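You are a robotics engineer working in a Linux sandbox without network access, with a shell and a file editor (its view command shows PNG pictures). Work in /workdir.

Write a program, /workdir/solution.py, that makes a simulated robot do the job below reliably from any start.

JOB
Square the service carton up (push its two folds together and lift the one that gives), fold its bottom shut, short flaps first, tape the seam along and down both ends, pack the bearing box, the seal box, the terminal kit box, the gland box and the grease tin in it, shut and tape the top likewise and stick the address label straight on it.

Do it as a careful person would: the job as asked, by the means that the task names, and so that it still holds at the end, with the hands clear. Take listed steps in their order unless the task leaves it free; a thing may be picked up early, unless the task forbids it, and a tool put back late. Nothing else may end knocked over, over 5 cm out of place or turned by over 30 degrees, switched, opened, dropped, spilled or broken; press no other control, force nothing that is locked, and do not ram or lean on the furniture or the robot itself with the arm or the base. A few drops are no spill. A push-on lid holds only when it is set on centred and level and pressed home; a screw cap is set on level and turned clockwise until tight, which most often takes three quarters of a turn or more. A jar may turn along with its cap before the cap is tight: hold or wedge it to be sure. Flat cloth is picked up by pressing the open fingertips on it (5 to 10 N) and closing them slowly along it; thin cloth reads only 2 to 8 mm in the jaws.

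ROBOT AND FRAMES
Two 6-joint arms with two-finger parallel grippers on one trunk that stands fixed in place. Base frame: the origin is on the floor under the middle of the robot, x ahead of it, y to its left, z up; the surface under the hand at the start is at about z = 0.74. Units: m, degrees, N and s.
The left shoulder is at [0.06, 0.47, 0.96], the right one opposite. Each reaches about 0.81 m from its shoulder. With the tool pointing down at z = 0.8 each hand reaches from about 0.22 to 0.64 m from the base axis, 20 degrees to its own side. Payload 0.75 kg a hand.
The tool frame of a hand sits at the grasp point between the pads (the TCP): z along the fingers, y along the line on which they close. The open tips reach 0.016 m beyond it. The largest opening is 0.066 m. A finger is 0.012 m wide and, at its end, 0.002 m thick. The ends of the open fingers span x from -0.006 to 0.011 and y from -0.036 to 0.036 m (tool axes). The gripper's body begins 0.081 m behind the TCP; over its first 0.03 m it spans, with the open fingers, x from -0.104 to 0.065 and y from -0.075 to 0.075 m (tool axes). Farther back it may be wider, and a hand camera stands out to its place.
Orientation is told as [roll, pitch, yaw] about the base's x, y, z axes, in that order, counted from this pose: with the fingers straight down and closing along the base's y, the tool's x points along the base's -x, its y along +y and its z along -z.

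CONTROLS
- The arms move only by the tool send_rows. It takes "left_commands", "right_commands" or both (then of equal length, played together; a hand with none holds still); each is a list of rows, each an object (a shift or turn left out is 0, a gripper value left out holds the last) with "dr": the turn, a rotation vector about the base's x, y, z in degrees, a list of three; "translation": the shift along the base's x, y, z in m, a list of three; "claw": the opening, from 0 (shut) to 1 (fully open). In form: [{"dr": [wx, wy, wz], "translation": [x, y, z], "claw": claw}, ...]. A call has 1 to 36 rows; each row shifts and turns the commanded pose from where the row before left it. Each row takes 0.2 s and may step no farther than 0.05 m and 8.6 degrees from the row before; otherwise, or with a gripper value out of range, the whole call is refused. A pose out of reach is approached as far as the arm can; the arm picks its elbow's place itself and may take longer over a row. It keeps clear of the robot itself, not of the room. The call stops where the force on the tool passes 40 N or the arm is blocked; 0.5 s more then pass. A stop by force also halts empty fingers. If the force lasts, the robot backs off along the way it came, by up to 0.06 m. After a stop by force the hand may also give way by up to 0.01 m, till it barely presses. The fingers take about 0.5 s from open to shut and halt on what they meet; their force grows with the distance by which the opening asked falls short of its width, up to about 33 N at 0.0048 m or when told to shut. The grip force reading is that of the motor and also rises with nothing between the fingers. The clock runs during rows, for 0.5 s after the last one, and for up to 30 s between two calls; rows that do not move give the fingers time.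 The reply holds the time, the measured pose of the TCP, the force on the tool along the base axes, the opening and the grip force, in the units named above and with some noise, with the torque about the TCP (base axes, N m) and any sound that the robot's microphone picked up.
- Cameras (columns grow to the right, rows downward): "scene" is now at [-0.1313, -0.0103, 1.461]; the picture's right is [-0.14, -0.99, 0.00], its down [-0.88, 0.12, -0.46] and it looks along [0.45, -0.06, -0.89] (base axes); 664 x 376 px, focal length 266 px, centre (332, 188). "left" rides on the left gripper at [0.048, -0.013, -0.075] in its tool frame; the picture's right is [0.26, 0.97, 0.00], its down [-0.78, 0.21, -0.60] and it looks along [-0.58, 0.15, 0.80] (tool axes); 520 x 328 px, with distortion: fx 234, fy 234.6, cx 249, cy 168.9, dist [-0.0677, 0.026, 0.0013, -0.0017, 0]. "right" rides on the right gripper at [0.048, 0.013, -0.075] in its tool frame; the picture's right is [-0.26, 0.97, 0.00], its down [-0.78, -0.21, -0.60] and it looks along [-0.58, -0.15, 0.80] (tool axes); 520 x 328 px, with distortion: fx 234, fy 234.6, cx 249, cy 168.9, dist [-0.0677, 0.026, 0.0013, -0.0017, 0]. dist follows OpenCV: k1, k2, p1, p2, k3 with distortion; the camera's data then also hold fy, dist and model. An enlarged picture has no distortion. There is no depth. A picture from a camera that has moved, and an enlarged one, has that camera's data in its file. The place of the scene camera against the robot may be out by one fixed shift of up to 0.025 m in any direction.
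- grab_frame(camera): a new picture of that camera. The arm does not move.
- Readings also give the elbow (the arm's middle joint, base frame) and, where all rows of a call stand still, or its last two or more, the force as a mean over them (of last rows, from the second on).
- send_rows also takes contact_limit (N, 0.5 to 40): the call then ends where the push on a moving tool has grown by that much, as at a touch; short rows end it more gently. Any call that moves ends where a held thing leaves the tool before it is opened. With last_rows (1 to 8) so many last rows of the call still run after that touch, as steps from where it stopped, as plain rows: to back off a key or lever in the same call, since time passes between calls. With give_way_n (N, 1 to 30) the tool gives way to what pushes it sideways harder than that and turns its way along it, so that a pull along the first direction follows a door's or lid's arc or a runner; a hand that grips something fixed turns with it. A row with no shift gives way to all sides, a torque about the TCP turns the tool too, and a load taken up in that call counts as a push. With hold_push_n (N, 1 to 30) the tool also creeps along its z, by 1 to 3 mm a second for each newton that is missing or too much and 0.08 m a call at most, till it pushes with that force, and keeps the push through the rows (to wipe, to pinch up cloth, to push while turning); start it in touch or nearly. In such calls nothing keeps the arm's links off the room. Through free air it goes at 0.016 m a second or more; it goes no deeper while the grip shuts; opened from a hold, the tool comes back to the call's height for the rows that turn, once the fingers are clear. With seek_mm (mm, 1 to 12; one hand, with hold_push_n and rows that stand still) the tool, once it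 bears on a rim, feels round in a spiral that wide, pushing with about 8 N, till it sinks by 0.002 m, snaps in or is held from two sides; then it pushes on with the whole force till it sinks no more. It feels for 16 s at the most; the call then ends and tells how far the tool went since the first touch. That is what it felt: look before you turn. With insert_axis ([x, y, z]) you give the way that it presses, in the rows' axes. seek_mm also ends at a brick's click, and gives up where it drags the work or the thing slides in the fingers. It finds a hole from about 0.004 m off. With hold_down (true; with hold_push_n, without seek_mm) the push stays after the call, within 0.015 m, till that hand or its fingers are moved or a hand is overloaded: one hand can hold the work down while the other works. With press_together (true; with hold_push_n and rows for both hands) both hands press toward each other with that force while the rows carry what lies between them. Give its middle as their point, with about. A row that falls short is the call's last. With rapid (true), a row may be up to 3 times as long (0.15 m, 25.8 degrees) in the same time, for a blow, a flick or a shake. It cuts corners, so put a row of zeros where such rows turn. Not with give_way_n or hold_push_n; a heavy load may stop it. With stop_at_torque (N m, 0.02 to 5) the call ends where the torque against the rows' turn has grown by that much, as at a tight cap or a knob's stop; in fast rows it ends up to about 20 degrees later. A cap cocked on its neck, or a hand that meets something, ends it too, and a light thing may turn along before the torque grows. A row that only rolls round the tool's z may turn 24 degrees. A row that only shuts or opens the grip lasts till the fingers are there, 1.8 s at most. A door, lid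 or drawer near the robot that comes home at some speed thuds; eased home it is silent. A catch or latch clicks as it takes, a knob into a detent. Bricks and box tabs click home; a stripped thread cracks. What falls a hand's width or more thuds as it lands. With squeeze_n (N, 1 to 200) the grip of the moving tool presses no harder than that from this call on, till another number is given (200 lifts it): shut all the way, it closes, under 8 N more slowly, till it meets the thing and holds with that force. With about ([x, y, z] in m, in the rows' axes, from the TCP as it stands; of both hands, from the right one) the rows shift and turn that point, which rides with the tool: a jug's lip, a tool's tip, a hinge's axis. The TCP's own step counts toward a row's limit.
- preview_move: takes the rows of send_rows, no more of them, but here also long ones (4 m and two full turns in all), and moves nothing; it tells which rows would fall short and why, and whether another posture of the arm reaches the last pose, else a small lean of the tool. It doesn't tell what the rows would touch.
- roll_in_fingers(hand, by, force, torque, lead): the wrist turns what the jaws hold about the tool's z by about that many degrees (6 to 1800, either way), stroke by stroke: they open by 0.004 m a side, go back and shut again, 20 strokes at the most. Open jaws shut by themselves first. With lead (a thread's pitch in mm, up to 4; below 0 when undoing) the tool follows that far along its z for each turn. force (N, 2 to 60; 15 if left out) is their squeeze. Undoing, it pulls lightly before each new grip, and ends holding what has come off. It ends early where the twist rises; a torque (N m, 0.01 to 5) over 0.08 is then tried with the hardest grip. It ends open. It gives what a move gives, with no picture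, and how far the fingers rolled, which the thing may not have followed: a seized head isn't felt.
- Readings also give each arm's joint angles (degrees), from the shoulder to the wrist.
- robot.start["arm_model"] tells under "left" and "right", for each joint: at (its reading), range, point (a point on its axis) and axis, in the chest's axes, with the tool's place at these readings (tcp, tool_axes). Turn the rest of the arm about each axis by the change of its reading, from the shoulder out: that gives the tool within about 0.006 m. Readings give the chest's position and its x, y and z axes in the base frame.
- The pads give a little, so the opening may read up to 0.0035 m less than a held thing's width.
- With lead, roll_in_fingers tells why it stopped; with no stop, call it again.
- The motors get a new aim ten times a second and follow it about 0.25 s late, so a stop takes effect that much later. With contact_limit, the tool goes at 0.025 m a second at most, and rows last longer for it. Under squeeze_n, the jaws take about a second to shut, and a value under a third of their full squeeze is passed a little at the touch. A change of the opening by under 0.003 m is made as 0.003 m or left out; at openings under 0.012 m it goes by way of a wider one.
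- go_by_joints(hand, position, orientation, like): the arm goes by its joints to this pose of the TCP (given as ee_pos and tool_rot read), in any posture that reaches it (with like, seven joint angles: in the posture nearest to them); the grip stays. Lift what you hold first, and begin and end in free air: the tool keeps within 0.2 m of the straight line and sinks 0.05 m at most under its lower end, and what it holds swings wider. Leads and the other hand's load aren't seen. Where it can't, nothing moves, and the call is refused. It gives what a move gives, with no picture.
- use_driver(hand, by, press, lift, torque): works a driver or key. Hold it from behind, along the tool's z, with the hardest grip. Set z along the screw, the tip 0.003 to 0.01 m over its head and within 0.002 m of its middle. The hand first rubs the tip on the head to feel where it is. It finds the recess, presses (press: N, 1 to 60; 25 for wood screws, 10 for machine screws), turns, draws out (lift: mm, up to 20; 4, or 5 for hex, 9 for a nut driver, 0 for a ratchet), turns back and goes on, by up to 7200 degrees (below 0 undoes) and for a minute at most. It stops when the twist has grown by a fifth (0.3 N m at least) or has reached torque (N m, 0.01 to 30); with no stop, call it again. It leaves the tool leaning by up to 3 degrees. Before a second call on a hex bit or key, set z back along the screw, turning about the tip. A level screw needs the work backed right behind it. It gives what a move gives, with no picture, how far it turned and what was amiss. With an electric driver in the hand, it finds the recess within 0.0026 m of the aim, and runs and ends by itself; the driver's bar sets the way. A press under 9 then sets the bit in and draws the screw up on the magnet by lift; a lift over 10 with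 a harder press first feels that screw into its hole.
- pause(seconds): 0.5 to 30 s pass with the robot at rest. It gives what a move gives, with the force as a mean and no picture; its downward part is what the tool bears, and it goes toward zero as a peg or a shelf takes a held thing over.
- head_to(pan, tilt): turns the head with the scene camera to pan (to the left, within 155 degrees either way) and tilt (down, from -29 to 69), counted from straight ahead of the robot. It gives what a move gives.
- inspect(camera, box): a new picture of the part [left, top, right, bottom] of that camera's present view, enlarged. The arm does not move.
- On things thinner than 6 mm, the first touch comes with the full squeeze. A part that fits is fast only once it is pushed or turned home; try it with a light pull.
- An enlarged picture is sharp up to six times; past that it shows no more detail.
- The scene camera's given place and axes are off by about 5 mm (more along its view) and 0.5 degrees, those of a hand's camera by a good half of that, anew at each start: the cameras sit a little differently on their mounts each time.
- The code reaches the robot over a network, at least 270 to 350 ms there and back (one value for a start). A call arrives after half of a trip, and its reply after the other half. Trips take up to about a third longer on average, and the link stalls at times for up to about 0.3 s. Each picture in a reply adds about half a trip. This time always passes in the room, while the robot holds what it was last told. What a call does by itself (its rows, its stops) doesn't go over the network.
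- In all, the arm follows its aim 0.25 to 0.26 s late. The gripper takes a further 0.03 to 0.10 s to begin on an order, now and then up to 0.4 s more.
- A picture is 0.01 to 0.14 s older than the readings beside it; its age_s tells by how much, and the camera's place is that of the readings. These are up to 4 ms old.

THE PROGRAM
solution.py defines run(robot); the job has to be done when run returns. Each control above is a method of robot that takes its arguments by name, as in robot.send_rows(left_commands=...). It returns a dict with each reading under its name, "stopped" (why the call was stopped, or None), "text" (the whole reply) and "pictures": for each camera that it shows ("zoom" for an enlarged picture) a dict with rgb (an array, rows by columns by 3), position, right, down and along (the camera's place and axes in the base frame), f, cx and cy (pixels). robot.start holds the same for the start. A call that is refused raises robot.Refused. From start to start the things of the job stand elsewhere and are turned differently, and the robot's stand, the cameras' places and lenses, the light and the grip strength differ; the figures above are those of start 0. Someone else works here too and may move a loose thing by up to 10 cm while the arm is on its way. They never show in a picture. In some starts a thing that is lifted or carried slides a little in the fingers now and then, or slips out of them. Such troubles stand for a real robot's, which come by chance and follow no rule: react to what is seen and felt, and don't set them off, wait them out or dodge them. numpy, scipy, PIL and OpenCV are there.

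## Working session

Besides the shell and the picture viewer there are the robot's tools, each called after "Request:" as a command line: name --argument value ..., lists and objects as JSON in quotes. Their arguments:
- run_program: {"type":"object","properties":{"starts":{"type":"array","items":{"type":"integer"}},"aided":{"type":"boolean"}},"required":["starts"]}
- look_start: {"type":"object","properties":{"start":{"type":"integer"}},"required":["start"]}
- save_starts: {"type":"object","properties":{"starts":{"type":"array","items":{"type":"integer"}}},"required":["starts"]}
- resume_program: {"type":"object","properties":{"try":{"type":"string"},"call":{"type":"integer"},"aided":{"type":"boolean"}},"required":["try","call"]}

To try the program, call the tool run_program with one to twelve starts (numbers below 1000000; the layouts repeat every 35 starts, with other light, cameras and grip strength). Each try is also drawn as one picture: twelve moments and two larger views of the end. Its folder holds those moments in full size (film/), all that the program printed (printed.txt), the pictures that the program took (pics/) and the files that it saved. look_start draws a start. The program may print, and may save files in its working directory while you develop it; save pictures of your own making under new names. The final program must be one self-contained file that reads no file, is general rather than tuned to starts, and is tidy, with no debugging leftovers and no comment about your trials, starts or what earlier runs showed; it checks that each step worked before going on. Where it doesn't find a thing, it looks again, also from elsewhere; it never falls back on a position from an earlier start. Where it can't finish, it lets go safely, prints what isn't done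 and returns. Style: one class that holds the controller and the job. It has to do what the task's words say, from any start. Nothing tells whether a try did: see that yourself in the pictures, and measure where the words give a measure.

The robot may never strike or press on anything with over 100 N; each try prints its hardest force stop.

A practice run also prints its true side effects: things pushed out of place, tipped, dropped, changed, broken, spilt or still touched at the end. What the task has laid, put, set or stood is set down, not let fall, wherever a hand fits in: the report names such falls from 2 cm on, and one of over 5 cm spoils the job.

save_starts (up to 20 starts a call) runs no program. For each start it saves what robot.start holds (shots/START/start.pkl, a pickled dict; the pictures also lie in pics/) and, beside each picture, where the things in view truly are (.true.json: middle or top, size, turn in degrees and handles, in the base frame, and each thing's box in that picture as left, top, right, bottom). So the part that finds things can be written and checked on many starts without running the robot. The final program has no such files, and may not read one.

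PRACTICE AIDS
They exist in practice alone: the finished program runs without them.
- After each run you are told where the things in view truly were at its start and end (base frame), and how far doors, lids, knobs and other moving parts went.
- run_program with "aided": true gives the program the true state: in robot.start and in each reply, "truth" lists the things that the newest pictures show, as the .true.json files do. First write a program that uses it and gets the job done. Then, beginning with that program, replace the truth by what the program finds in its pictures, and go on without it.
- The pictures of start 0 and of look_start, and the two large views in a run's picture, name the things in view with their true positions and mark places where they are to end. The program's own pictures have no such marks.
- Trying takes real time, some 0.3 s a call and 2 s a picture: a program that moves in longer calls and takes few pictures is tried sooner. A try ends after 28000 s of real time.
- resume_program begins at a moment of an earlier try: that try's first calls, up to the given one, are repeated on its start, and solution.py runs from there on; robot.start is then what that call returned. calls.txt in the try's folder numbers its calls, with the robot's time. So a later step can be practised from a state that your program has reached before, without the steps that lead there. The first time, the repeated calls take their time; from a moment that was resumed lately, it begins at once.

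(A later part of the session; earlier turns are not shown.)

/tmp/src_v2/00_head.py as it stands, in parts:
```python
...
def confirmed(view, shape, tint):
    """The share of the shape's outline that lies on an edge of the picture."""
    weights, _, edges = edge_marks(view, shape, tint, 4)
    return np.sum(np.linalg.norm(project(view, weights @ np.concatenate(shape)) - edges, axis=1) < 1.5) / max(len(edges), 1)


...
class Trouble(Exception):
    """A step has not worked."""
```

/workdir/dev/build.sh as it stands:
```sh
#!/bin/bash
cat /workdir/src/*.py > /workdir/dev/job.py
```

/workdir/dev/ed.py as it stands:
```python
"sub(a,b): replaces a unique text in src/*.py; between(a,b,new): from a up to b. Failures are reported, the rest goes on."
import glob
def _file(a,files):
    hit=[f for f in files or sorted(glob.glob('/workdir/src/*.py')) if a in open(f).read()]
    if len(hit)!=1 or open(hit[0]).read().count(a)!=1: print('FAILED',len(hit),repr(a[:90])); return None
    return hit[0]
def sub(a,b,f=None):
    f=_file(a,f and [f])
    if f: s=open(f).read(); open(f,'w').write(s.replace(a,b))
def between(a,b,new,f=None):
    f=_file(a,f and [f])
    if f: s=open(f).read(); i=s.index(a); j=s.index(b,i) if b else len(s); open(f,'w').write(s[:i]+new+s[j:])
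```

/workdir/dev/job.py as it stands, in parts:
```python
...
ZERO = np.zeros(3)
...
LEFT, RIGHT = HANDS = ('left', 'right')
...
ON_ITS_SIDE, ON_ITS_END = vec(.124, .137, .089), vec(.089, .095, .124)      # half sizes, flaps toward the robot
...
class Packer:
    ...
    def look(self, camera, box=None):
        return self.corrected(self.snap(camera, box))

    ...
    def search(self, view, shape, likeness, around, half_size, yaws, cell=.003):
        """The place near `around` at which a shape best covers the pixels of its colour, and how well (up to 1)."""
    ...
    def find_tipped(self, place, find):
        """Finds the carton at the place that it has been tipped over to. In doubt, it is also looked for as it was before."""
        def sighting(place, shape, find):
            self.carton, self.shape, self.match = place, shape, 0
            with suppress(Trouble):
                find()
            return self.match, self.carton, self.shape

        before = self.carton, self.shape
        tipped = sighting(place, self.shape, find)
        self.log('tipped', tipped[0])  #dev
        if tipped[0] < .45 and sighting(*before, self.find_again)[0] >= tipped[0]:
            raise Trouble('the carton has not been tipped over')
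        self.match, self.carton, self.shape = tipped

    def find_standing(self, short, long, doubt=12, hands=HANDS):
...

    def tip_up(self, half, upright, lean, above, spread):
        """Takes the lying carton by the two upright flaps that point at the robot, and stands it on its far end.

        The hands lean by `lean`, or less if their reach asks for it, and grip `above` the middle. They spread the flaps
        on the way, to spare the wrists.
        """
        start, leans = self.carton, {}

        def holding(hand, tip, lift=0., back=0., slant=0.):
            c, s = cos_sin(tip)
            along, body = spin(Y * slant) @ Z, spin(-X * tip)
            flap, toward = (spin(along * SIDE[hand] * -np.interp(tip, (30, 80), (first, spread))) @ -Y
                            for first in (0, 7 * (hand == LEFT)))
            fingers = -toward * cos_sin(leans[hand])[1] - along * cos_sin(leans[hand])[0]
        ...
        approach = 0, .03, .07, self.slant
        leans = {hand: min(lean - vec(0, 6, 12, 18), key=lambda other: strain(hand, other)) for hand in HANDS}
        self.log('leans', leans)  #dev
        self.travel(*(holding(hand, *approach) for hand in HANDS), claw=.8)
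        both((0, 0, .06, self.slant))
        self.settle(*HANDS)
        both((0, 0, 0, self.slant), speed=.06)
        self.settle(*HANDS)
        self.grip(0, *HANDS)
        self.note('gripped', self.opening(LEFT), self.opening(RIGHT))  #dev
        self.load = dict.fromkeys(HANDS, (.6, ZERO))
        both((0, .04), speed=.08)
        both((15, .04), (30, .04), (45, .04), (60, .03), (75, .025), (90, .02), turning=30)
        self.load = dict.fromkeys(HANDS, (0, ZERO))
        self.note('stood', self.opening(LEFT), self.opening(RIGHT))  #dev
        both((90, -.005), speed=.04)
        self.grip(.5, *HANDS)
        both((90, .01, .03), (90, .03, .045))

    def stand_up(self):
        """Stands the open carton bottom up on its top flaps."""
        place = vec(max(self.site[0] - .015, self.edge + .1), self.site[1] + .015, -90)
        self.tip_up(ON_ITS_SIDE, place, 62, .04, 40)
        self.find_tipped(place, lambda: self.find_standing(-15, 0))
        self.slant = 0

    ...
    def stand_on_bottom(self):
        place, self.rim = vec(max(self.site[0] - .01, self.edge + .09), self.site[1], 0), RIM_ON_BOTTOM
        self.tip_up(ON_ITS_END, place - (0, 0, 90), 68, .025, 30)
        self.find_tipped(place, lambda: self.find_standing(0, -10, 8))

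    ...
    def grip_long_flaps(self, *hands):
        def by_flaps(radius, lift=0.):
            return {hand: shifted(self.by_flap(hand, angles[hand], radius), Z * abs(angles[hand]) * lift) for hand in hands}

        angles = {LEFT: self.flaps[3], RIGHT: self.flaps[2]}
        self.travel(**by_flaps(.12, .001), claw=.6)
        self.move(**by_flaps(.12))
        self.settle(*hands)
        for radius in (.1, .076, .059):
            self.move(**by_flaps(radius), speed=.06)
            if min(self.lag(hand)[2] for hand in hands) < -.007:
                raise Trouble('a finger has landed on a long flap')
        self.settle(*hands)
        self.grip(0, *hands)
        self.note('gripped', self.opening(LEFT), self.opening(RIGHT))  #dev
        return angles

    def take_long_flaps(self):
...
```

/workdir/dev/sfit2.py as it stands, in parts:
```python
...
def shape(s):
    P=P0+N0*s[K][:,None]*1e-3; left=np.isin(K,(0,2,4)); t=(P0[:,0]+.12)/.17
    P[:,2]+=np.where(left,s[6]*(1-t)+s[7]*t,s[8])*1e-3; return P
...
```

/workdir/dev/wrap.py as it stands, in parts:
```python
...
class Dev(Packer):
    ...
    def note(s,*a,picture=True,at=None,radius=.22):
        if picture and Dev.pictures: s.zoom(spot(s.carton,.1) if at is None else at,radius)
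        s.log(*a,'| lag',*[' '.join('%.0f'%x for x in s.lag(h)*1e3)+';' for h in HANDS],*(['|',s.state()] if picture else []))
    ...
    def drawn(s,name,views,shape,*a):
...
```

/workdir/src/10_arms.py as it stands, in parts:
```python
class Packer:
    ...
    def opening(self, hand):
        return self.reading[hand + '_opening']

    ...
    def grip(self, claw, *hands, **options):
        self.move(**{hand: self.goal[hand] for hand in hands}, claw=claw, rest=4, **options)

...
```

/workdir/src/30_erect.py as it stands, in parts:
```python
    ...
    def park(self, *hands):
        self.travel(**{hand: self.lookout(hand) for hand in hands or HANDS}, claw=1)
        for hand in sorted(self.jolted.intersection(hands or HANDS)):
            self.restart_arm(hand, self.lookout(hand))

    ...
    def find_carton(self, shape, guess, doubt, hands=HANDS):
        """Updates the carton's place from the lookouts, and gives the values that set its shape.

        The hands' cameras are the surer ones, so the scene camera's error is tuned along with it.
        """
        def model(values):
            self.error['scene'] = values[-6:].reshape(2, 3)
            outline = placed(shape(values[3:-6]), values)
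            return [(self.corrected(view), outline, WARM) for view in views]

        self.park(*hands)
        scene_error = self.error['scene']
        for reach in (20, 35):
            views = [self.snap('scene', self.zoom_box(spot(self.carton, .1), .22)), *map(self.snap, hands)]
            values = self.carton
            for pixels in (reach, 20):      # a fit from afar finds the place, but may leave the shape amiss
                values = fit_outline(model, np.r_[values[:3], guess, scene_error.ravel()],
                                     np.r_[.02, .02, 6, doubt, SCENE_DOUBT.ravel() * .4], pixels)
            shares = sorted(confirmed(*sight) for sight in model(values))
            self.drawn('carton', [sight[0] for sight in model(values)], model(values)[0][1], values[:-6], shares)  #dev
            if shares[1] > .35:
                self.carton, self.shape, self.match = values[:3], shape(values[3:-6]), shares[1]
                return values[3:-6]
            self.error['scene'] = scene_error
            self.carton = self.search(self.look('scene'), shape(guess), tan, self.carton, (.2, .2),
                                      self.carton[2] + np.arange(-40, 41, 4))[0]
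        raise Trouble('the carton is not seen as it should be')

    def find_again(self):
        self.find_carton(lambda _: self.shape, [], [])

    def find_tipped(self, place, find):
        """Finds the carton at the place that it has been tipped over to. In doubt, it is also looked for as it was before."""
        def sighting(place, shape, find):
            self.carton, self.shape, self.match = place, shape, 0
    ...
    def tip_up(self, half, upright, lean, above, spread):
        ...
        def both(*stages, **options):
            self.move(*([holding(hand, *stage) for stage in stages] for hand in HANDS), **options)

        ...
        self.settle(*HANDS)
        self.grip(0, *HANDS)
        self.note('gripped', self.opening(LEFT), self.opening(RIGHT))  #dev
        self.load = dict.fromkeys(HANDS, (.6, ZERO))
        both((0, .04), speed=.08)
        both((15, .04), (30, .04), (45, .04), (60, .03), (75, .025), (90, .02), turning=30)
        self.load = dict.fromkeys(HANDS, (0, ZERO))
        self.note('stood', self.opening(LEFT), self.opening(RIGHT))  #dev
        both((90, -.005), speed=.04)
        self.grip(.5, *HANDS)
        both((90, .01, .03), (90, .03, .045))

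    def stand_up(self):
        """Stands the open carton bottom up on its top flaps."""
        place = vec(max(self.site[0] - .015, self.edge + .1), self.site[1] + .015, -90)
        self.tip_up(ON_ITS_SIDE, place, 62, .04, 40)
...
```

```bash
cd /workdir && python3 - <<'E'
import glob,re
for f in sorted(glob.glob('runs/*/dbg.txt'),key=lambda s:int(s.split('/')[1].split('_')[0]))[-75:]:
    L=open(f).read().split('\n'); on=False
    for i,l in enumerate(L):
        if 'STEP' in l: on='stand_on_bottom' in l
        if on and ' stood ' in l and i+1<len(L):
            a=re.findall(r'\| \[(.*?)\]',l); b=L[i+1]
            print(f.split('/')[1],a, re.findall(r'bt=\S+|ft=\S+',l),'->',re.findall(r'\[([^\]]*)\]',b)[2:], re.findall(r'bt=\S+|ft=\S+',b))
E
sed -n 436,447p runs/124_start33/calls.txt | cut -c1-250
```

```text
095_start5 ['385m -33m 769m 179 91'] ['bt=-26', 'ft=-29'] -> ['650m 721m 726m', '421m -31m 775m 179 90'] ['bt=-11', 'ft=-12']
095_start0 ['340m -36m 767m 179 91'] ['bt=-27', 'ft=-28'] -> ['467m 744m 806m', '351m -39m 748m 176 90'] ['bt=-12', 'ft=-12']
095_start7 ['342m -35m 770m 179 91'] ['bt=-26', 'ft=-29'] -> ['548m 721m 744m', '356m -31m 749m 178 91'] ['bt=-11', 'ft=-12']
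095_start2 ['353m -34m 764m 179 90'] ['bt=-27', 'ft=-28'] -> ['204m 578m 797m', '385m 3m 748m -180 90'] ['bt=-12', 'ft=-12']
104_start10 ['330m -44m 766m 180 90'] ['bt=-25', 'ft=-27'] -> ['79m 127m 183m', '375m -108m 748m 172 90'] ['bt=-13', 'ft=-13']
104_start1 ['469m -89m 904m 85 91'] ['bt=-26', 'ft=-28'] -> ['468m 628m 821m', '351m -79m 748m 175 90'] ['bt=-12', 'ft=-13']
104_start4 ['335m -45m 768m 179 92'] ['bt=-24', 'ft=-30'] -> ['562m 704m 744m', '347m -38m 748m 178 90'] ['bt=-11', 'ft=-12']
105_start5 ['385m -54m 770m 180 91'] ['bt=-26', 'ft=-29'] -> ['571m 655m 760m', '419m -55m 774m 179 90'] ['bt=-12', 'ft=-12']
106_start10 ['327m -51m 774m 179 93'] ['bt=-26', 'ft=-30'] -> ['507m 537m 675m', '357m -78m 748m 174 90'] ['bt=-12', 'ft=-13']
106_start14 ['381m -37m 769m -180 92'] ['bt=-26', 'ft=-29'] -> ['585m 621m 806m', '381m -37m 769m -180 90'] ['bt=-13', 'ft=-13']
106_start3 ['335m -52m 777m 180 95'] ['bt=-24', 'ft=-33'] -> ['360m 580m 783m', '352m -76m 748m 176 90'] ['bt=-13', 'ft=-16']
106_start4 ['336m -43m 769m 179 90'] ['bt=-27', 'ft=-28'] -> ['662m 667m 760m', '352m -60m 748m 175 90'] ['bt=-12', 'ft=-13']
106_start22 ['344m -23m 768m 180 91'] ['bt=-28', 'ft=-29'] -> ['400m 437m 450m', '380m -74m 748m 177 90'] ['bt=-13', 'ft=-12']
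108_start8 ['333m -46m 773m 180 91'] ['bt=-27', 'ft=-29'] -> ['69m 108m 248m', '376m -101m 748m 175 90'] ['bt=-15', 'ft=-14']
108_start6 ['339m -46m 767m 179 92'] ['bt=-25', 'ft=-30'] -> ['640m 760m 855m', '357m -58m 748m 176 90'] ['bt=-12', 'ft=-12']
108_start1 ['335m -46m 767m 179 91'] ['bt=-26', 'ft=-29'] -> ['453m 692m 776m', '356m -80m 748m 177 90'] ['bt=-11', 'ft=-12']
108_start9 ['332m -43m 768m 180 92'] ['bt=-26', 'ft=-30'] -> ['554m 727m 731m', '343m -43m 748m 178 90'] ['bt=-12', 'ft=-12']
108_start12 ['334m -45m 770m 180 93'] ['bt=-25', 'ft=-30'] -> ['500m 652m 854m', '346m -54m 748m 178 90'] ['bt=-13', 'ft=-14']
110_start6 ['333m -47m 769m 179 92'] ['bt=-25', 'ft=-29'] -> ['627m 783m 783m', '350m -56m 748m 175 90'] ['bt=-12', 'ft=-12']
110_start22 ['340m -31m 774m 180 94'] ['bt=-25', 'ft=-33'] -> ['527m 676m 738m', '362m -84m 748m 175 90'] ['bt=-13', 'ft=-13']
110_start3 ['336m -51m 778m 180 94'] ['bt=-25', 'ft=-32'] -> ['365m 583m 897m', '350m -77m 748m 176 90'] ['bt=-13', 'ft=-16']
110_start11 ['335m -40m 770m 179 90'] ['bt=-27', 'ft=-28'] -> ['653m 717m 848m', '360m -72m 748m 174 90'] ['bt=-11', 'ft=-12']
112_start18 ['339m -49m 776m 180 94'] ['bt=-25', 'ft=-32'] -> ['675m 784m 805m', '397m -22m 748m 179 90'] ['bt=-11', 'ft=-14']
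112_start22 ['343m -24m 766m 179 91'] ['bt=-27', 'ft=-29'] -> ['182m 264m 277m', '413m -43m 748m 175 90'] ['bt=-12', 'ft=-12']
112_start15 ['334m -48m 776m 180 94'] ['bt=-25', 'ft=-32'] -> ['203m 232m 328m', '400m -14m 748m -177 90'] ['bt=-10', 'ft=-13']
112_start3 ['334m -52m 776m 180 94'] ['bt=-24', 'ft=-33'] -> ['440m 638m 748m', '379m -19m 748m -178 90'] ['bt=-11', 'ft=-14']
113_start23 ['334m -39m 772m 179 89'] ['bt=-28', 'ft=-28'] -> ['725m 729m 761m', '371m -33m 748m 178 90'] ['bt=-12', 'ft=-12']
113_start24 ['338m -47m 766m 179 92'] ['bt=-25', 'ft=-29'] -> ['687m 797m 806m', '387m -47m 748m 178 90'] ['bt=-10', 'ft=-12']
113_start20 ['339m -52m 768m 179 90'] ['bt=-28', 'ft=-28'] -> ['631m 644m 802m', '405m -86m 748m 173 90'] ['bt=-11', 'ft=-12']
113_start17 ['332m -49m 773m 180 92'] ['bt=-26', 'ft=-30'] -> [] []
113_start16 ['384m -50m 769m 179 93'] ['bt=-24', 'ft=-29'] -> ['550m 643m 783m', '419m -41m 748m 177 90'] ['bt=-11', 'ft=-12']
114_start54 ['387m -44m 769m 180 91'] ['bt=-26', 'ft=-29'] -> ['548m 792m 822m', '426m -44m 748m 176 90'] ['bt=-12', 'ft=-12']
114_start40 ['380m -54m 766m 179 92'] ['bt=-25', 'ft=-29'] -> ['537m 701m 810m', '410m -45m 748m 178 90'] ['bt=-11', 'ft=-12']
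114_start37 ['341m -49m 770m 179 92'] ['bt=-26', 'ft=-30'] -> ['661m 716m 791m', '400m -68m 748m 174 90'] ['bt=-11', 'ft=-12']
114_start56 ['340m -45m 766m 180 92'] ['bt=-25', 'ft=-29'] -> ['657m 671m 906m', '369m -24m 748m 180 90'] ['bt=-11', 'ft=-11']
114_start35 ['339m -44m 767m 179 91'] ['bt=-26', 'ft=-28'] -> ['507m 638m 784m', '405m -27m 748m -179 90'] ['bt=-11', 'ft=-11']
116_start36 ['331m -53m 775m 179 94'] ['bt=-24', 'ft=-32'] -> ['581m 800m 854m', '369m -49m 748m 177 90'] ['bt=-10', 'ft=-14']
116_start43 ['336m -43m 769m 179 90'] ['bt=-28', 'ft=-28'] -> ['613m 705m 744m', '418m -44m 748m 179 90'] ['bt=-12', 'ft=-12']
116_start39 ['339m -47m 771m 179 92'] ['bt=-26', 'ft=-30'] -> ['567m 709m 724m', '418m -67m 748m 174 90'] ['bt=-11', 'ft=-12']
116_start44 ['332m -44m 770m 179 91'] ['bt=-27', 'ft=-29'] -> ['605m 662m 825m', '379m -22m 748m -180 90'] ['bt=-12', 'ft=-12']
116_start41 ['336m -47m 767m 179 92'] ['bt=-25', 'ft=-30'] -> ['630m 760m 822m', '397m -21m 748m -180 90'] ['bt=-10', 'ft=-12']
116_start42 ['334m -46m 771m 180 91'] ['bt=-28', 'ft=-29'] -> ['635m 791m 854m', '365m -60m 748m 178 90'] ['bt=-12', 'ft=-12']
117_start76 ['337m -46m 768m 179 92'] ['bt=-26', 'ft=-30'] -> ['608m 667m 793m', '395m -50m 748m 176 90'] ['bt=-11', 'ft=-12']
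117_start47 ['351m -43m 769m -180 92'] ['bt=-26', 'ft=-30'] -> ['221m 296m 354m', '414m -12m 748m -179 90'] ['bt=-12', 'ft=-12']
117_start49 ['377m -45m 773m 180 94'] ['bt=-24', 'ft=-32'] -> ['621m 767m 773m', '434m -12m 748m -179 90'] ['bt=-10', 'ft=-13']
117_start46 ['336m -42m 768m 179 92'] ['bt=-26', 'ft=-30'] -> ['531m 571m 741m', '409m -30m 748m 178 90'] ['bt=-11', 'ft=-12']
117_start45 ['335m -50m 766m 178 93'] ['bt=-24', 'ft=-30'] -> ['487m 603m 821m', '380m -26m 748m -180 90'] ['bt=-10', 'ft=-12']
120_start25 ['334m -45m 770m 179 91'] ['bt=-27', 'ft=-29'] -> ['576m 593m 759m', '396m -85m 748m 176 90'] ['bt=-11', 'ft=-12']
124_start34 ['339m -44m 769m 179 92'] ['bt=-26', 'ft=-29'] -> ['651m 800m 826m', '409m -56m 748m 178 90'] ['bt=-12', 'ft=-12']
124_start33 ['338m -44m 774m -180 94'] ['bt=-25', 'ft=-32'] -> ['288m 386m 691m', '408m 3m 748m -177 90'] ['bt=-11', 'ft=-14']
124_start33 ['439m 7m 748m -178 90'] ['bt=-12', 'ft=-14'] -> ['43m 67m 79m', '431m 52m 748m 176 90'] ['bt=-12', 'ft=-14']
436 860.3 s inspect
437 862.1 s send_rows
438 866.7 s send_rows
439 867.0 s inspect
440 869.0 s send_rows
441 871.9 s send_rows
442 873.7 s send_rows
443 877.0 s send_rows
444 877.3 s inspect
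445 877.8 s grab_frame
446 878.3 s grab_frame
447 880.3 s send_rows
```

```bash
cd /workdir && grep -n "def travel" -A42 src/10_arms.py; grep -n "def route" -A30 src/*.py
```

```text
135:    def travel(self, left=None, right=None, **options):
136-        """Goes through free air by the joints, sinking no lower than at either end."""
137-        routes = {}
138-        ends = {hand: end for hand, end in zip(HANDS, (left, right)) if end is not None}
139-        spans = {hand: (self.joints(hand, self.goal[hand]), self.joints(hand, end)) for hand, end in ends.items()}
140-        widest = np.max([np.abs(last - first) for first, last in spans.values()])
141-        if np.isnan(widest):
142-            raise Trouble('a pose is out of reach')
143-        for hand, (first, last) in spans.items():
144-            floor = min(lowest(self.goal[hand]), lowest(ends[hand]))
145-            poses = [self.true_pose(hand, joints) for joints in np.linspace(first, last, int(widest / 7) + 2)[1:]]
146-            routes[hand] = [shifted(pose, Z * max(0, floor - lowest(pose))) for pose in poses]
147-            self.trim[hand] = np.zeros(6)
148-        self.move(**routes, speed=.22, turning=40, **options)
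149-
150-    def restart_arm(self, hand, pose):
151-        """Brings an arm, whatever its posture and last command, to a pose in free air."""
152-        self.trim[hand], self.last_way[hand] = np.zeros(6), np.zeros(6)
153-        command = self.lead(hand, pose, 0)
154-        self.call('go_by_joints', hand=hand, position=command[0].tolist(), like=np.insert(self.joints(hand, pose), 2, 0).tolist(),
155-                  orientation=Rotation.from_matrix(command[1] @ DOWN).as_euler('xyz', degrees=True).tolist())
156-        self.goal[hand], self.command[hand] = pose, command
157-        self.jolted.discard(hand)
158-
159-    def lag(self, hand):
160-        goal, pose = self.goal[hand], self.pose(hand)
161-        return goal[0] - pose[0] + (goal[1] - pose[1]) @ self.working_point[hand]
162-
163-    def settle(self, *hands, rounds=2, along=(X, Y, Z)):
164-        """Trims away what is left between the hands and their goals, along some of the carton's axes."""
165-        axes = vec(along) @ rz(self.carton[2]).T
166-        for _ in range(rounds):
167-            lags = {hand: axes @ self.lag(hand) @ axes for hand in hands}
168-            lags = {hand: np.clip(lag, -.008, .008) for hand, lag in lags.items() if np.linalg.norm(lag) > .001}
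169-            if not lags:
170-                return
171-            for hand, lag in lags.items():
172-                rates = jacobian(hand, self.joints(hand, self.goal[hand]))
173-                turn = np.r_[np.degrees(np.linalg.solve(rates[:3, :3], lag)), ZERO]
174-                turn[np.abs(turn) < .04] = 0
175-                self.trim[hand] = self.trim[hand] + turn * np.where(self.last_way[hand] * turn < 0, .5, 1)
176-                self.last_way[hand] = np.where(turn, np.sign(turn), self.last_way[hand])
177-            self.move(**{hand: self.goal[hand] for hand in lags})
```

```bash
cd /workdir && PYTHONPATH=dev python3 - <<'E'
from ed import *
sub("""        both((90, -.005), speed=.04)
        self.grip(.5, *HANDS)
        both((90, .01, .03), (90, .03, .045))
""", """        both((90, -.005), speed=.04)
        self.note('set')  #dev
        self.grip(.5, *HANDS)
        self.note('opened')  #dev
        both((90, .01, .03), (90, .03, .045))
        self.note('left')  #dev
""")
sub("""        self.park(*hands)
        scene_error = self.error['scene']
        for reach in (20, 35):
""", """        self.park(*hands)
        scene_error, fits = self.error['scene'], []
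        for reach in (20, 35):
""")
between("""            shares = sorted(confirmed(*sight) for sight in model(values))
""", """    def find_again(self):""", """            shares = sorted(confirmed(*sight) for sight in model(values))
            self.drawn('carton', [sight[0] for sight in model(values)], model(values)[0][1], values[:-6], shares)  #dev
            fits.append((shares[1], values))
            if shares[1] > .5:
                break
            self.error['scene'] = scene_error
            self.carton = self.search(self.look('scene'), shape(guess), tan, self.carton, (.2, .2),
                                      self.carton[2] + np.arange(-40, 41, 4))[0]
        match, values = max(fits, key=lambda fit: fit[0])
        if match < .35:
            raise Trouble('the carton is not seen as it should be')
        self.carton, self.shape, self.match = values[:3], shape(values[3:-6]), match
        self.error['scene'] = values[-6:].reshape(2, 3)
        return values[3:-6]

""")
E
sed -n 39,75p src/30_erect.py; grep -n "def lowest" -A6 src/00_head.py; grep -n "def hand_points" -A14 src/00_head.py; grep -n "def note" -A14 dev/wrap.py
```

```text
    def find_carton(self, shape, guess, doubt, hands=HANDS):
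        """Updates the carton's place from the lookouts, and gives the values that set its shape.

        The hands' cameras are the surer ones, so the scene camera's error is tuned along with it.
        """
        def model(values):
            self.error['scene'] = values[-6:].reshape(2, 3)
            outline = placed(shape(values[3:-6]), values)
            return [(self.corrected(view), outline, WARM) for view in views]

        self.park(*hands)
        scene_error, fits = self.error['scene'], []
        for reach in (20, 35):
            views = [self.snap('scene', self.zoom_box(spot(self.carton, .1), .22)), *map(self.snap, hands)]
            values = self.carton
            for pixels in (reach, 20):      # a fit from afar finds the place, but may leave the shape amiss
                values = fit_outline(model, np.r_[values[:3], guess, scene_error.ravel()],
                                     np.r_[.02, .02, 6, doubt, SCENE_DOUBT.ravel() * .4], pixels)
            shares = sorted(confirmed(*sight) for sight in model(values))
            self.drawn('carton', [sight[0] for sight in model(values)], model(values)[0][1], values[:-6], shares)  #dev
            fits.append((shares[1], values))
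            if shares[1] > .5:
                break
            self.error['scene'] = scene_error
            self.carton = self.search(self.look('scene'), shape(guess), tan, self.carton, (.2, .2),
                                      self.carton[2] + np.arange(-40, 41, 4))[0]
        match, values = max(fits, key=lambda fit: fit[0])
        if match < .35:
            raise Trouble('the carton is not seen as it should be')
        self.carton, self.shape, self.match = values[:3], shape(values[3:-6]), match
        self.error['scene'] = values[-6:].reshape(2, 3)
        return values[3:-6]

    def find_again(self):
        self.find_carton(lambda _: self.shape, [], [])

    def find_tipped(self, place, find):
119:def lowest(pose):
120-    return pose[0][2] + (HULL @ pose[1][2]).min()
121-
122-
123-def hand_points(opening):
124-    """Points all over a hand, in its tool's axes."""
125-    fingers = [(x * min(.006 + .32 * back, .028), side * min(opening / 2 + y, .075), .016 - back)
123:def hand_points(opening):
124-    """Points all over a hand, in its tool's axes."""
125-    fingers = [(x * min(.006 + .32 * back, .028), side * min(opening / 2 + y, .075), .016 - back)
126-               for back in np.arange(0, .088, .011) for y in (0, .002 + .45 * back) for x in (-1, 1) for side in (-1, 1)]
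127-    return np.r_[fingers, block((-.022, .022), np.linspace(-.075, .075, 7), (-.072, -.1)),
128-                 block([.065], (-.027, 0, .027), (-.065, -.092)), block((-.06, -.09, -.115), (-.022, .022), (-.1, -.145)),
129-                 block((-.04, 0, .04), (-.04, 0, .04), np.arange(-.11, -.3, -.03))]
130-
131-
132-def swept(poses, opening):
133-    points = hand_points(opening)
134-    return np.concatenate([pose[0] + points @ pose[1].T for pose in poses])
135-
136-
137-def clearance(points, obstacles):
27:    def note(s,*a,picture=True,at=None,radius=.22):
28-        if picture and Dev.pictures: s.zoom(spot(s.carton,.1) if at is None else at,radius)
29-        s.log(*a,'| lag',*[' '.join('%.0f'%x for x in s.lag(h)*1e3)+';' for h in HANDS],*(['|',s.state()] if picture else []))
30-    def seen(s,name,match,place):
31-        t=s.thing(name)
32-        if match and (match<.83 or t is None or np.linalg.norm(place[:2]-t[:2])>.008): s.log('  seen',name,match,place,t)
33-    def thing(s,name):
34-        t=Dev.truth.get(name) or Dev.truth.get('red '+name); return t and vec(*t['centre'],t['yaw'],t['tilt'])
35-    def drawn(s,name,views,shape,*a):
36-        s.log(name,*a,'|',s.state() if name=='carton' else s.thing(name))
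37-        if not Dev.out or s.robot.n<s.robot._quiet: return
38-        ims=[]
39-        for v in views:
40-            im=np.nan_to_num(v['rgb'])[:,:,::-1].astype('u1').copy(); px=project(v,np.concatenate(shape))
41-            for rim in silhouette(px,shape,im.shape[:2])[1]: cv2.polylines(im,[(px[rim]*16).astype('i4')],True,(255,0,255),1,cv2.LINE_AA,4)
```

```bash
cd /workdir && PYTHONPATH=dev python3 - <<'E'
from ed import *
sub("""        if tipped[0] < .45 and sighting(*before, self.find_again)[0] >= tipped[0]:
            raise Trouble('the carton has not been tipped over')
        self.match, self.carton, self.shape = tipped
""", """        if tipped[0] < .45 < sighting(*before, self.find_again)[0]:
            raise Trouble('the carton has not been tipped over')
        self.match, self.carton, self.shape = tipped
        if not self.match:
            raise Trouble('the carton is not seen as it should be')
""")
E
python3 - <<'E'
import glob,re,collections
c=collections.Counter()
for f in sorted(glob.glob('/workdir/runs/*/dbg.txt'),key=lambda s:int(s.split('/')[3].split('_')[0]))[-90:]:
    on=''
    for l in open(f):
        if 'STEP' in l: on=l.split()[3]
        if on in('stand_up','stand_on_bottom','open_front_flap','turn_back') and (' gripped ' in l or ' stood ' in l): c[on,' '.join(l.split()[1:4])]+=1
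for k in sorted(c): print(k,c[k])
E
grep -n "HULL" src/00_head.py | head -2; sed -n 1,30p dev/harness.py | head -50
```

```text
('open_front_flap', 'gripped 2m 2m') 32
('open_front_flap', 'gripped 3m 2m') 10
('open_front_flap', 'gripped 3m 3m') 7
('stand_on_bottom', 'gripped 0 0') 1
('stand_on_bottom', 'gripped 2m 2m') 4
('stand_on_bottom', 'gripped 3m 2m') 30
('stand_on_bottom', 'gripped 3m 3m') 16
('stand_on_bottom', 'stood 0 0') 1
('stand_on_bottom', 'stood 2m 2m') 8
('stand_on_bottom', 'stood 3m 2m') 16
('stand_on_bottom', 'stood 3m 3m') 26
('stand_up', 'gripped 2m 2m') 18
('stand_up', 'gripped 2m 3m') 7
('stand_up', 'gripped 3m 2m') 11
('stand_up', 'gripped 3m 3m') 18
('stand_up', 'stood 2m 2m') 27
('stand_up', 'stood 2m 3m') 9
('stand_up', 'stood 3m 3m') 18
('turn_back', 'gripped 2m 2m') 24
('turn_back', 'gripped 3m 2m') 8
('turn_back', 'gripped 3m 3m') 8
38:HULL = vec([(x, y * s, z) for s in (-1, 1) for x, y, z in (
120:    return pose[0][2] + (HULL @ pose[1][2]).min()
"""Development only: records every call, and replays the first calls of an earlier try."""
import pickle, os, sys, numpy as np, cv2, json
class Mismatch(BaseException): pass
def pack(r):
    if not isinstance(r,dict): return r
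    r=dict(r); P={}
    for c,p in r.get('pictures',{}).items():
        p=dict(p); p['rgb']=cv2.imencode('.png',np.ascontiguousarray(p['rgb']),[cv2.IMWRITE_PNG_COMPRESSION,1])[1].tobytes(); P[c]=p
    r['pictures']=P; return r
def unpack(r):
    if not isinstance(r,dict): return r
    r=dict(r); P={}
    for c,p in r.get('pictures',{}).items():
        p=dict(p); p['rgb']=cv2.imdecode(np.frombuffer(p['rgb'],'u1'),1); P[c]=p
    r['pictures']=P; return r
def rundir(name):
    name=str(name)
    if os.path.isdir(name): return name
    import glob
    g=glob.glob('/workdir/runs/%s*'%(name.zfill(3)+'_' if name.isdigit() else name)); return sorted(g)[0]
def load(name):
    out=[]
    with open(rundir(name)+'/log.pkl','rb') as f:
        while True:
            try: out.append(pickle.load(f))
            except EOFError: return out
def same(a,b):
    if isinstance(a,dict): return isinstance(b,dict) and a.keys()==b.keys() and all(same(a[k],b[k]) for k in a)
    if isinstance(a,(list,tuple,np.ndarray)): return isinstance(b,(list,tuple,np.ndarray)) and len(a)==len(b) and all(same(x,y) for x,y in zip(a,b))
    if isinstance(a,(float,np.floating)): return abs(a-b)<2e-5
```

```bash
cd /workdir && python3 dev/go.py 124_start33 14 -l 14
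```

```text
(440, 'inspect', 'send_rows')
resume 124_start33 440
```

```bash
cd /workdir && PYTHONPATH=dev python3 - <<'E'
from ed import *
sub("""        self.grip(0, *HANDS)
        self.note('gripped', self.opening(LEFT), self.opening(RIGHT))  #dev
        self.load = dict.fromkeys(HANDS, (.6, ZERO))
""", """        self.pinch_flaps(*HANDS)
        self.load = dict.fromkeys(HANDS, (.6, ZERO))
""")
sub("""        self.grip(0, *hands)
        self.note('gripped', self.opening(LEFT), self.opening(RIGHT))  #dev
        return angles
""", """        self.pinch_flaps(*hands)
        return angles
""")
sub("""    def tip_up(self, half, upright, lean, above, spread):
""", """    def pinch_flaps(self, *hands):
        self.grip(0, *hands)
        self.note('gripped', self.opening(LEFT), self.opening(RIGHT))  #dev
        if min(map(self.opening, hands)) < .0008:
            raise Trouble('a flap is not in the fingers')

    def tip_up(self, half, upright, lean, above, spread):
""")
E
grep -n "grip_long_flaps\|take_long_flaps" src/*.py; grep -h " gripped " runs/1[01]*/dbg.txt runs/12*/dbg.txt | awk '{print $3,$4}' | sort | uniq -c | sort -rn | head -20; python3 dev/go.py 124_start33 14 -l 14
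```

```text
src/50_pack.py:55:    def grip_long_flaps(self, *hands):
src/50_pack.py:71:    def take_long_flaps(self):
src/50_pack.py:72:        angles = self.grip_long_flaps(*HANDS)
src/50_pack.py:111:        self.take_long_flaps()
src/50_pack.py:339:                self.grip_long_flaps(RIGHT)
src/60_close.py:7:        self.take_long_flaps()
src/60_close.py:18:        self.take_long_flaps()
     91 2m 2m
     62 49m |
     62 3m 2m
     55 gripped 22m
     54 3m 3m
     47 43m |
     43 52m |
     41 46m |
     32 gripped 23m
     30 50m |
     16 51m |
     10 gripped 24m
      6 2m 3m
      4 66m 2m
      3 55m |
      3 54m |
      2 58m |
      2 48m |
      2 44m |
      1 66m 3m
(440, 'inspect', 'send_rows')
resume 124_start33 440
```

Request:
run_program --starts '[]'

```text
refused: 1 to 12 whole numbers below 1000000
```

Request:
resume_program --try "124_start33" --call 440 --aided true

```text
start 33: the program ran to its end; ended at 881 s after 9 calls; force stops 0; side effects: none; picture: runs/125_start33/film.png
truly, at the start (base frame, m): service carton middle [0.411, 0.134, 0.742], turned -90.0 degrees; bearing box middle [0.284, 0.513, 0.757], turned 11.0 degrees; service carton inside top [0.367, 0.134, 0.828], turned -90.0 degrees; seal box middle [0.303, 0.311, 0.752], turned 12.0 degrees; terminal kit box middle [0.433, 0.379, 0.758], turned 60.0 degrees; gland box middle [0.398, 0.476, 0.756], turned 77.0 degrees; grease tin middle [0.258, -0.205, 0.758], turned -100.0 degrees; address label middle [0.56, 0.359, 0.815], turned -111.0 degrees; service carton back bottom flap middle [0.317, -0.036, 0.752], turned to 0.0 degrees (shut 90.0, open 0.0); service carton front bottom flap middle [0.318, 0.134, 0.742], turned to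 0.0 degrees (shut 90.0, open 0.0); service carton left bottom flap middle [0.321, 0.169, 0.749], turned to 0.0 degrees (shut 90.0, open 0.0); service carton back wall middle [0.411, -0.036, 0.752], turned to 178.0 degrees (shut 90.0, open 0.0); service carton left wall middle [0.411, 0.169, 0.749], turned to 2.0 degrees (shut 90.0, open 0.0); service carton back top flap middle [0.505, -0.036, 0.752], turned to 0.0 degrees (shut 90.0, open 0.0); parcel tape roll middle [0.44, 0.615, 0.764], turned -90.0 degrees; service carton front top flap middle [0.505, 0.134, 0.742], turned to 0.0 degrees (shut 90.0, open 0.0)
truly, at the end (base frame, m): service carton middle [0.379, -0.099, 0.792], turned -179.0 degrees; bearing box middle [0.284, 0.513, 0.757], turned 11.0 degrees; service carton inside top [0.378, -0.013, 0.748], turned -179.0 degrees; seal box middle [0.303, 0.311, 0.752], turned 12.0 degrees; terminal kit box middle [0.433, 0.379, 0.758], turned 60.0 degrees; gland box middle [0.398, 0.476, 0.756], turned 77.0 degrees; grease tin middle [0.258, -0.205, 0.758], turned -100.0 degrees; address label middle [0.56, 0.359, 0.815], turned -111.0 degrees; service carton front top flap middle [0.379, -0.109, 0.885], turned to -13.3 degrees (shut 90.0, open 0.0); service carton back top flap middle [0.371, 0.083, 0.885], turned to -11.3 degrees (shut 90.0, open 0.0); service carton right top flap middle [0.253, -0.014, 0.882], turned to 0.2 degrees (shut 90.0, open 0.0); service carton back wall middle [0.371, 0.074, 0.792], turned to 92.1 degrees (shut 90.0, open 0.0); red tape gun middle [0.453, -0.24, 0.769], turned 18.0 degrees; service carton left top flap middle [0.497, -0.011, 0.882], turned to -0.2 degrees (shut 90.0, open 0.0); service carton right wall middle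 [0.253, -0.014, 0.792], turned to 87.9 degrees (shut 90.0, open 0.0); service carton front bottom flap middle [0.379, -0.056, 0.742], turned to 90.1 degrees (shut 90.0, open 0.0)
truly, parts that move: service carton back bottom flap turns from 90 (shut) to 0 (open) degrees: 0 at the start, 0 to 90.4 on the way, 90 at the end; service carton front bottom flap turns from 90 (shut) to 0 (open) degrees: 0 at the start, -0.2 to 90.3 on the way, 90.1 at the end; service carton left bottom flap turns from 90 (shut) to 0 (open) degrees: 0 at the start, -39.6 to 152 on the way, 89.8 at the end; service carton back wall turns from 90 (shut) to 0 (open) degrees: 178 at the start, 45 to 178 on the way, 92.1 at the end; service carton left wall turns from 90 (shut) to 0 (open) degrees: 2 at the start, 2 to 135 on the way, 87.9 at the end; service carton back top flap turns from 90 (shut) to 0 (open) degrees: 0 at the start, -27.9 to 3.7 on the way, -11.3 at the end; service carton front top flap turns from 90 (shut) to 0 (open) degrees: 0 at the start, -31.9 to 6.4 on the way, -13.3 at the end; service carton left top flap turns from 90 (shut) to 0 (open) degrees: 0 at the start, -0.2 to 0.1 on the way, -0.2 at the end
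END 15
```

```bash
cd /workdir && tail -8 runs/125_start33/dbg.txt | cut -c1-260; ls runs/125_start33/pics | tail -12
```

```text
[441] set | lag 6 9 -6; 2 -2 -1; | [341m -43m 751m 180 92] bb=90 bt=-28 fb=90 ft=-31 lb=90 rb=91 rw=88
[443] opened | lag 7 10 -6; 1 -1 1; | [342m -39m 748m -180 90] bb=90 bt=-16 fb=90 ft=-18 lb=90 rb=91 rw=88
[445] left | lag 5 3 5; 2 -1 1; | [378m -13m 748m -179 90] bb=90 bt=-11 fb=90 ft=-13 lb=90 rb=91 rw=88
[449] carton [372m -10m 965m 1.7 1.7 -14.6 -10.6] [566m 725m 837m] | [378m -13m 748m -179 90] bb=90 bt=-11 fb=90 ft=-13 lb=90 rb=91 rw=88
[449] tipped 725m
[449] END t 879.2
492_zoom.json
492_zoom.png
494_zoom.json
494_zoom.png
496_zoom.json
496_zoom.png
498_zoom.json
498_zoom.png
499_left.json
499_left.png
500_right.json
500_right.png
```

```bash
cd /workdir && PYTHONPATH=dev python3 - <<'E'
from ed import *
sub("""        self.note('set')  #dev
        self.grip(.5, *HANDS)
        self.note('opened')  #dev
""", """        self.grip(1, *HANDS)
""")
E
python3 dev/go.py 124_start33 14 440 -l 14; python3 - <<'E'
import glob,re
for f in sorted(glob.glob('/workdir/runs/*/dbg.txt'),key=lambda s:int(s.split('/')[3].split('_')[0]))[-30:]:
    L=open(f).read().split('\n'); on=False
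    for i,l in enumerate(L):
        if 'STEP' in l: on='stand_up' in l
        if on and ' stood ' in l and i+1<len(L):
            a=re.findall(r'\| \[(.*?)\]',l); b=L[i+1]
            print(f.split('/')[3],a,'->',re.findall(r'\[([^\]]*)\]',b)[2:])
E
```

```text
resume 124_start33 440
113_start23 ['331m -25m 940m -90 91'] -> ['444m 459m 550m', '342m -25m 921m -89 90']
113_start19 ['395m -37m 939m -91 91'] -> ['605m 610m 832m', '404m -30m 921m -90 90']
113_start24 ['348m -29m 940m -90 91'] -> ['634m 753m 818m', '359m -26m 921m -90 90']
113_start20 ['334m -35m 939m -90 91'] -> ['506m 608m 787m', '345m -32m 921m -90 90']
113_start17 ['330m -28m 941m -89 91'] -> ['340m 712m 759m', '348m -29m 921m -91 90']
113_start16 ['395m -29m 938m -91 91'] -> ['474m 578m 710m', '404m -25m 921m -90 90']
114_start54 ['394m -26m 940m -90 91'] -> ['486m 691m 748m', '414m -30m 921m -90 90']
114_start40 ['391m -33m 942m -89 91'] -> ['500m 696m 705m', '401m -33m 921m -90 90']
114_start37 ['346m -27m 940m -89 90'] -> ['546m 663m 700m', '358m -25m 921m -88 90']
114_start56 ['351m -25m 941m -90 91'] -> ['610m 669m 730m', '364m -15m 921m -90 90']
114_start35 ['348m -26m 937m -89 91'] -> ['683m 722m 812m', '358m -23m 921m -89 90']
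114_start42 ['348m -26m 941m -90 91'] -> ['622m 671m 890m', '357m -24m 921m -90 90']
116_start36 ['329m -27m 940m -90 91'] -> ['506m 651m 719m', '340m -28m 921m -90 90']
116_start43 ['342m -30m 944m -91 91'] -> ['600m 650m 662m', '360m -23m 921m -90 90']
116_start39 ['331m -26m 942m -90 91'] -> ['473m 532m 742m', '348m -21m 921m -89 90']
116_start44 ['328m -25m 941m -90 90'] -> ['585m 689m 709m', '339m -23m 921m -89 90']
116_start41 ['347m -26m 940m -90 91'] -> ['634m 712m 714m', '360m -20m 921m -89 90']
116_start42 ['343m -27m 940m -90 91'] -> ['429m 699m 795m', '353m -24m 921m -90 90']
117_start76 ['347m -27m 940m -89 91'] -> ['644m 651m 675m', '359m -26m 921m -89 90']
117_start47 ['357m -20m 935m -87 91'] -> ['482m 506m 554m', '370m -17m 921m -86 90']
117_start49 ['389m -19m 940m -89 91'] -> ['571m 649m 663m', '399m -16m 921m -88 90']
117_start46 ['330m -21m 939m -89 91'] -> ['456m 554m 754m', '346m -13m 921m -89 90']
117_start45 ['347m -28m 938m -90 91'] -> ['434m 732m 756m', '361m -11m 921m -89 90']
120_start25 ['327m -29m 940m -90 91'] -> ['506m 738m 857m', '339m -19m 921m -90 90']
123_start33 ['335m -17m 941m -90 91'] -> ['584m 600m 696m', '347m -9m 921m -90 90']
124_start34 ['341m -24m 941m -90 91'] -> ['511m 590m 716m', '357m -12m 921m -90 90']
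124_start33 ['336m -17m 940m -89 91'] -> ['495m 588m 622m', '354m -14m 921m -89 90']
```

Request:
resume_program --try "124_start33" --call 440 --aided true

```text
start 33: the program ran to its end; ended at 880 s after 7 calls; force stops 0; side effects: none; picture: runs/126_start33/film.png
truly, at the start (base frame, m): service carton middle [0.411, 0.134, 0.742], turned -90.0 degrees; bearing box middle [0.284, 0.513, 0.757], turned 11.0 degrees; service carton inside top [0.367, 0.134, 0.828], turned -90.0 degrees; seal box middle [0.303, 0.311, 0.752], turned 12.0 degrees; terminal kit box middle [0.433, 0.379, 0.758], turned 60.0 degrees; gland box middle [0.398, 0.476, 0.756], turned 77.0 degrees; grease tin middle [0.258, -0.205, 0.758], turned -100.0 degrees; address label middle [0.56, 0.359, 0.815], turned -111.0 degrees; service carton back bottom flap middle [0.317, -0.036, 0.752], turned to 0.0 degrees (shut 90.0, open 0.0); service carton front bottom flap middle [0.318, 0.134, 0.742], turned to 0.0 degrees (shut 90.0, open 0.0); service carton left bottom flap middle [0.321, 0.169, 0.749], turned to 0.0 degrees (shut 90.0, open 0.0); service carton back wall middle [0.411, -0.036, 0.752], turned to 178.0 degrees (shut 90.0, open 0.0); service carton left wall middle [0.411, 0.169, 0.749], turned to 2.0 degrees (shut 90.0, open 0.0); service carton back top flap middle [0.505, -0.036, 0.752], turned to 0.0 degrees (shut 90.0, open 0.0); parcel tape roll middle [0.44, 0.615, 0.764], turned -90.0 degrees; service carton front top flap middle [0.505, 0.134, 0.742], turned to 0.0 degrees (shut 90.0, open 0.0)
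truly, at the end (base frame, m): service carton middle [0.342, -0.123, 0.792], turned -180.0 degrees; bearing box middle [0.284, 0.513, 0.757], turned 11.0 degrees; service carton inside top [0.342, -0.036, 0.748], turned -180.0 degrees; seal box middle [0.303, 0.311, 0.752], turned 12.0 degrees; terminal kit box middle [0.433, 0.379, 0.758], turned 60.0 degrees; gland box middle [0.398, 0.476, 0.756], turned 77.0 degrees; grease tin middle [0.258, -0.205, 0.758], turned -100.0 degrees; address label middle [0.56, 0.359, 0.815], turned -111.0 degrees; service carton front top flap middle [0.343, -0.134, 0.885], turned to -14.4 degrees (shut 90.0, open 0.0); service carton back top flap middle [0.335, 0.06, 0.885], turned to -12.1 degrees (shut 90.0, open 0.0); service carton right top flap middle [0.217, -0.037, 0.882], turned to 0.0 degrees (shut 90.0, open 0.0); service carton left top flap middle [0.461, -0.035, 0.882], turned to 0.0 degrees (shut 90.0, open 0.0); service carton back wall middle [0.335, 0.051, 0.792], turned to 92.1 degrees (shut 90.0, open 0.0); red tape gun middle [0.453, -0.24, 0.769], turned 18.0 degrees; service carton right wall middle [0.217, -0.037, 0.792], turned to 87.9 degrees (shut 90.0, open 0.0); service carton front bottom flap middle [0.342, -0.08, 0.742], turned to 90.1 degrees (shut 90.0, open 0.0)
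truly, parts that move: service carton back bottom flap turns from 90 (shut) to 0 (open) degrees: 0 at the start, 0 to 90.1 on the way, 90.1 at the end; service carton front bottom flap turns from 90 (shut) to 0 (open) degrees: 0 at the start, 0 to 90.1 on the way, 90.1 at the end; service carton left bottom flap turns from 90 (shut) to 0 (open) degrees: 0 at the start, 0 to 0 on the way, 0 at the end; service carton back wall turns from 90 (shut) to 0 (open) degrees: 178 at the start, 92.1 to 178 on the way, 92.1 at the end; service carton left wall turns from 90 (shut) to 0 (open) degrees: 2 at the start, 2 to 87.9 on the way, 87.9 at the end; service carton back top flap turns from 90 (shut) to 0 (open) degrees: 0 at the start, -27.6 to 0 on the way, -12.1 at the end; service carton front top flap turns from 90 (shut) to 0 (open) degrees: 0 at the start, -30.8 to 0 on the way, -14.4 at the end; service carton left top flap turns from 90 (shut) to 0 (open) degrees: 0 at the start, 0 to 0 on the way, 0 at the end
END 15
```

```bash
cd /workdir && PYTHONPATH=dev python3 - <<'E'
from ed import *
sub("""        self.grip(1, *HANDS)
        both((90, .01, .03), (90, .03, .045))
        self.note('left')  #dev
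""", """        self.grip(claw, *HANDS)
        both((90, .01, .03), (90, .03, .045))
""")
sub("""    def tip_up(self, half, upright, lean, above, spread):
""", """    def tip_up(self, half, upright, lean, above, spread, claw):
""")
sub("""        on the way, to spare the wrists.
""", """        on the way, to spare the wrists, and open to `claw` to let them spring back.
""")
sub("self.tip_up(ON_ITS_SIDE, place, 62, .04, 40)", "self.tip_up(ON_ITS_SIDE, place, 62, .04, 40, .5)")
sub("68, .025, 30)", "68, .025, 30, 1)")
E
cat runs/122_start34/printed.txt; grep -n -i "reach\|short\|stop" runs/122_start34/calls.txt | head; grep -n "cut short" -B22 -A6 src/10_arms.py; sed -n 1,5p runs/122_start34/calls.txt
```

```text
Trying to turn it lengthwise: a move was cut short (out of reach).
The carton is packed, taped and labelled.
103-        rows, tick_of_row, last = {hand: [] for hand in ticks[0]}, [], dict(self.command)
104-        for index, tick in enumerate(ticks):
105-            parts = max(1, *(steps_between(last[hand], tick[hand][2], *((.006, 2) if stops else (.049, 8.5))) for hand in tick))
106-            tick_of_row += [index] * parts
107-            for hand, (_, _, command) in tick.items():
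108-                rows[hand] += [{'translation': ((command[0] - last[hand][0]) / parts).tolist(),
109-                                'dr': (rotvec(command[1] @ last[hand][1].T) / parts).tolist(),
110-                                **({} if claws.get(hand) is None else {'claw': float(claws[hand])})}] * parts
111-                last[hand] = command
112-        for first in range(0, len(tick_of_row), 36):
113-            reply = self.call('send_rows', **{hand + '_commands': rows[hand][first:first + 36] for hand in rows}, **options)
114-            stop = reply['stopped'] or 'out of reach' * ('out of reach' in reply['text'])
115-            if stop:
116-                held = {hand: (self.goal[hand], self.last_way[hand], self.command[hand]) for hand in HANDS}
117-                self.command.update({hand: self.read_pose(hand) for hand in rows})
118-                self.jolted = set(HANDS)
119-                blow = re.search(r'row (\d+) \((left|right) hand\): the force', stop)
120-                if blow and stops < (3 if stretch(blow[2], self.read_pose(blow[2])) > .5 else 1):
121-                    rest = ticks[tick_of_row[first + int(blow[1]) - 1]:]
122-                    return self.send([{**held, **tick} for tick in rest], claws, options, stops + 1)
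123-                self.goal = {hand: shifted(self.pose(hand)) for hand in HANDS}
124-                self.trim = {hand: np.zeros(6) for hand in HANDS}
125:                raise Trouble(f'a move was cut short ({stop})')
126-        for hand, state in ticks[-1].items():
127-            self.goal[hand], self.last_way[hand], self.command[hand] = state
128-
129-    def shift(self, left=None, right=None, **options):
130-        self.move(*(by if by is None else shifted(self.goal[hand], by) for hand, by in zip(HANDS, (left, right))), **options)
131-
1 1.8 s go_by_joints
2 4.0 s go_by_joints
3 5.5 s head_to
4 5.8 s grab_frame
5 6.7 s inspect
```

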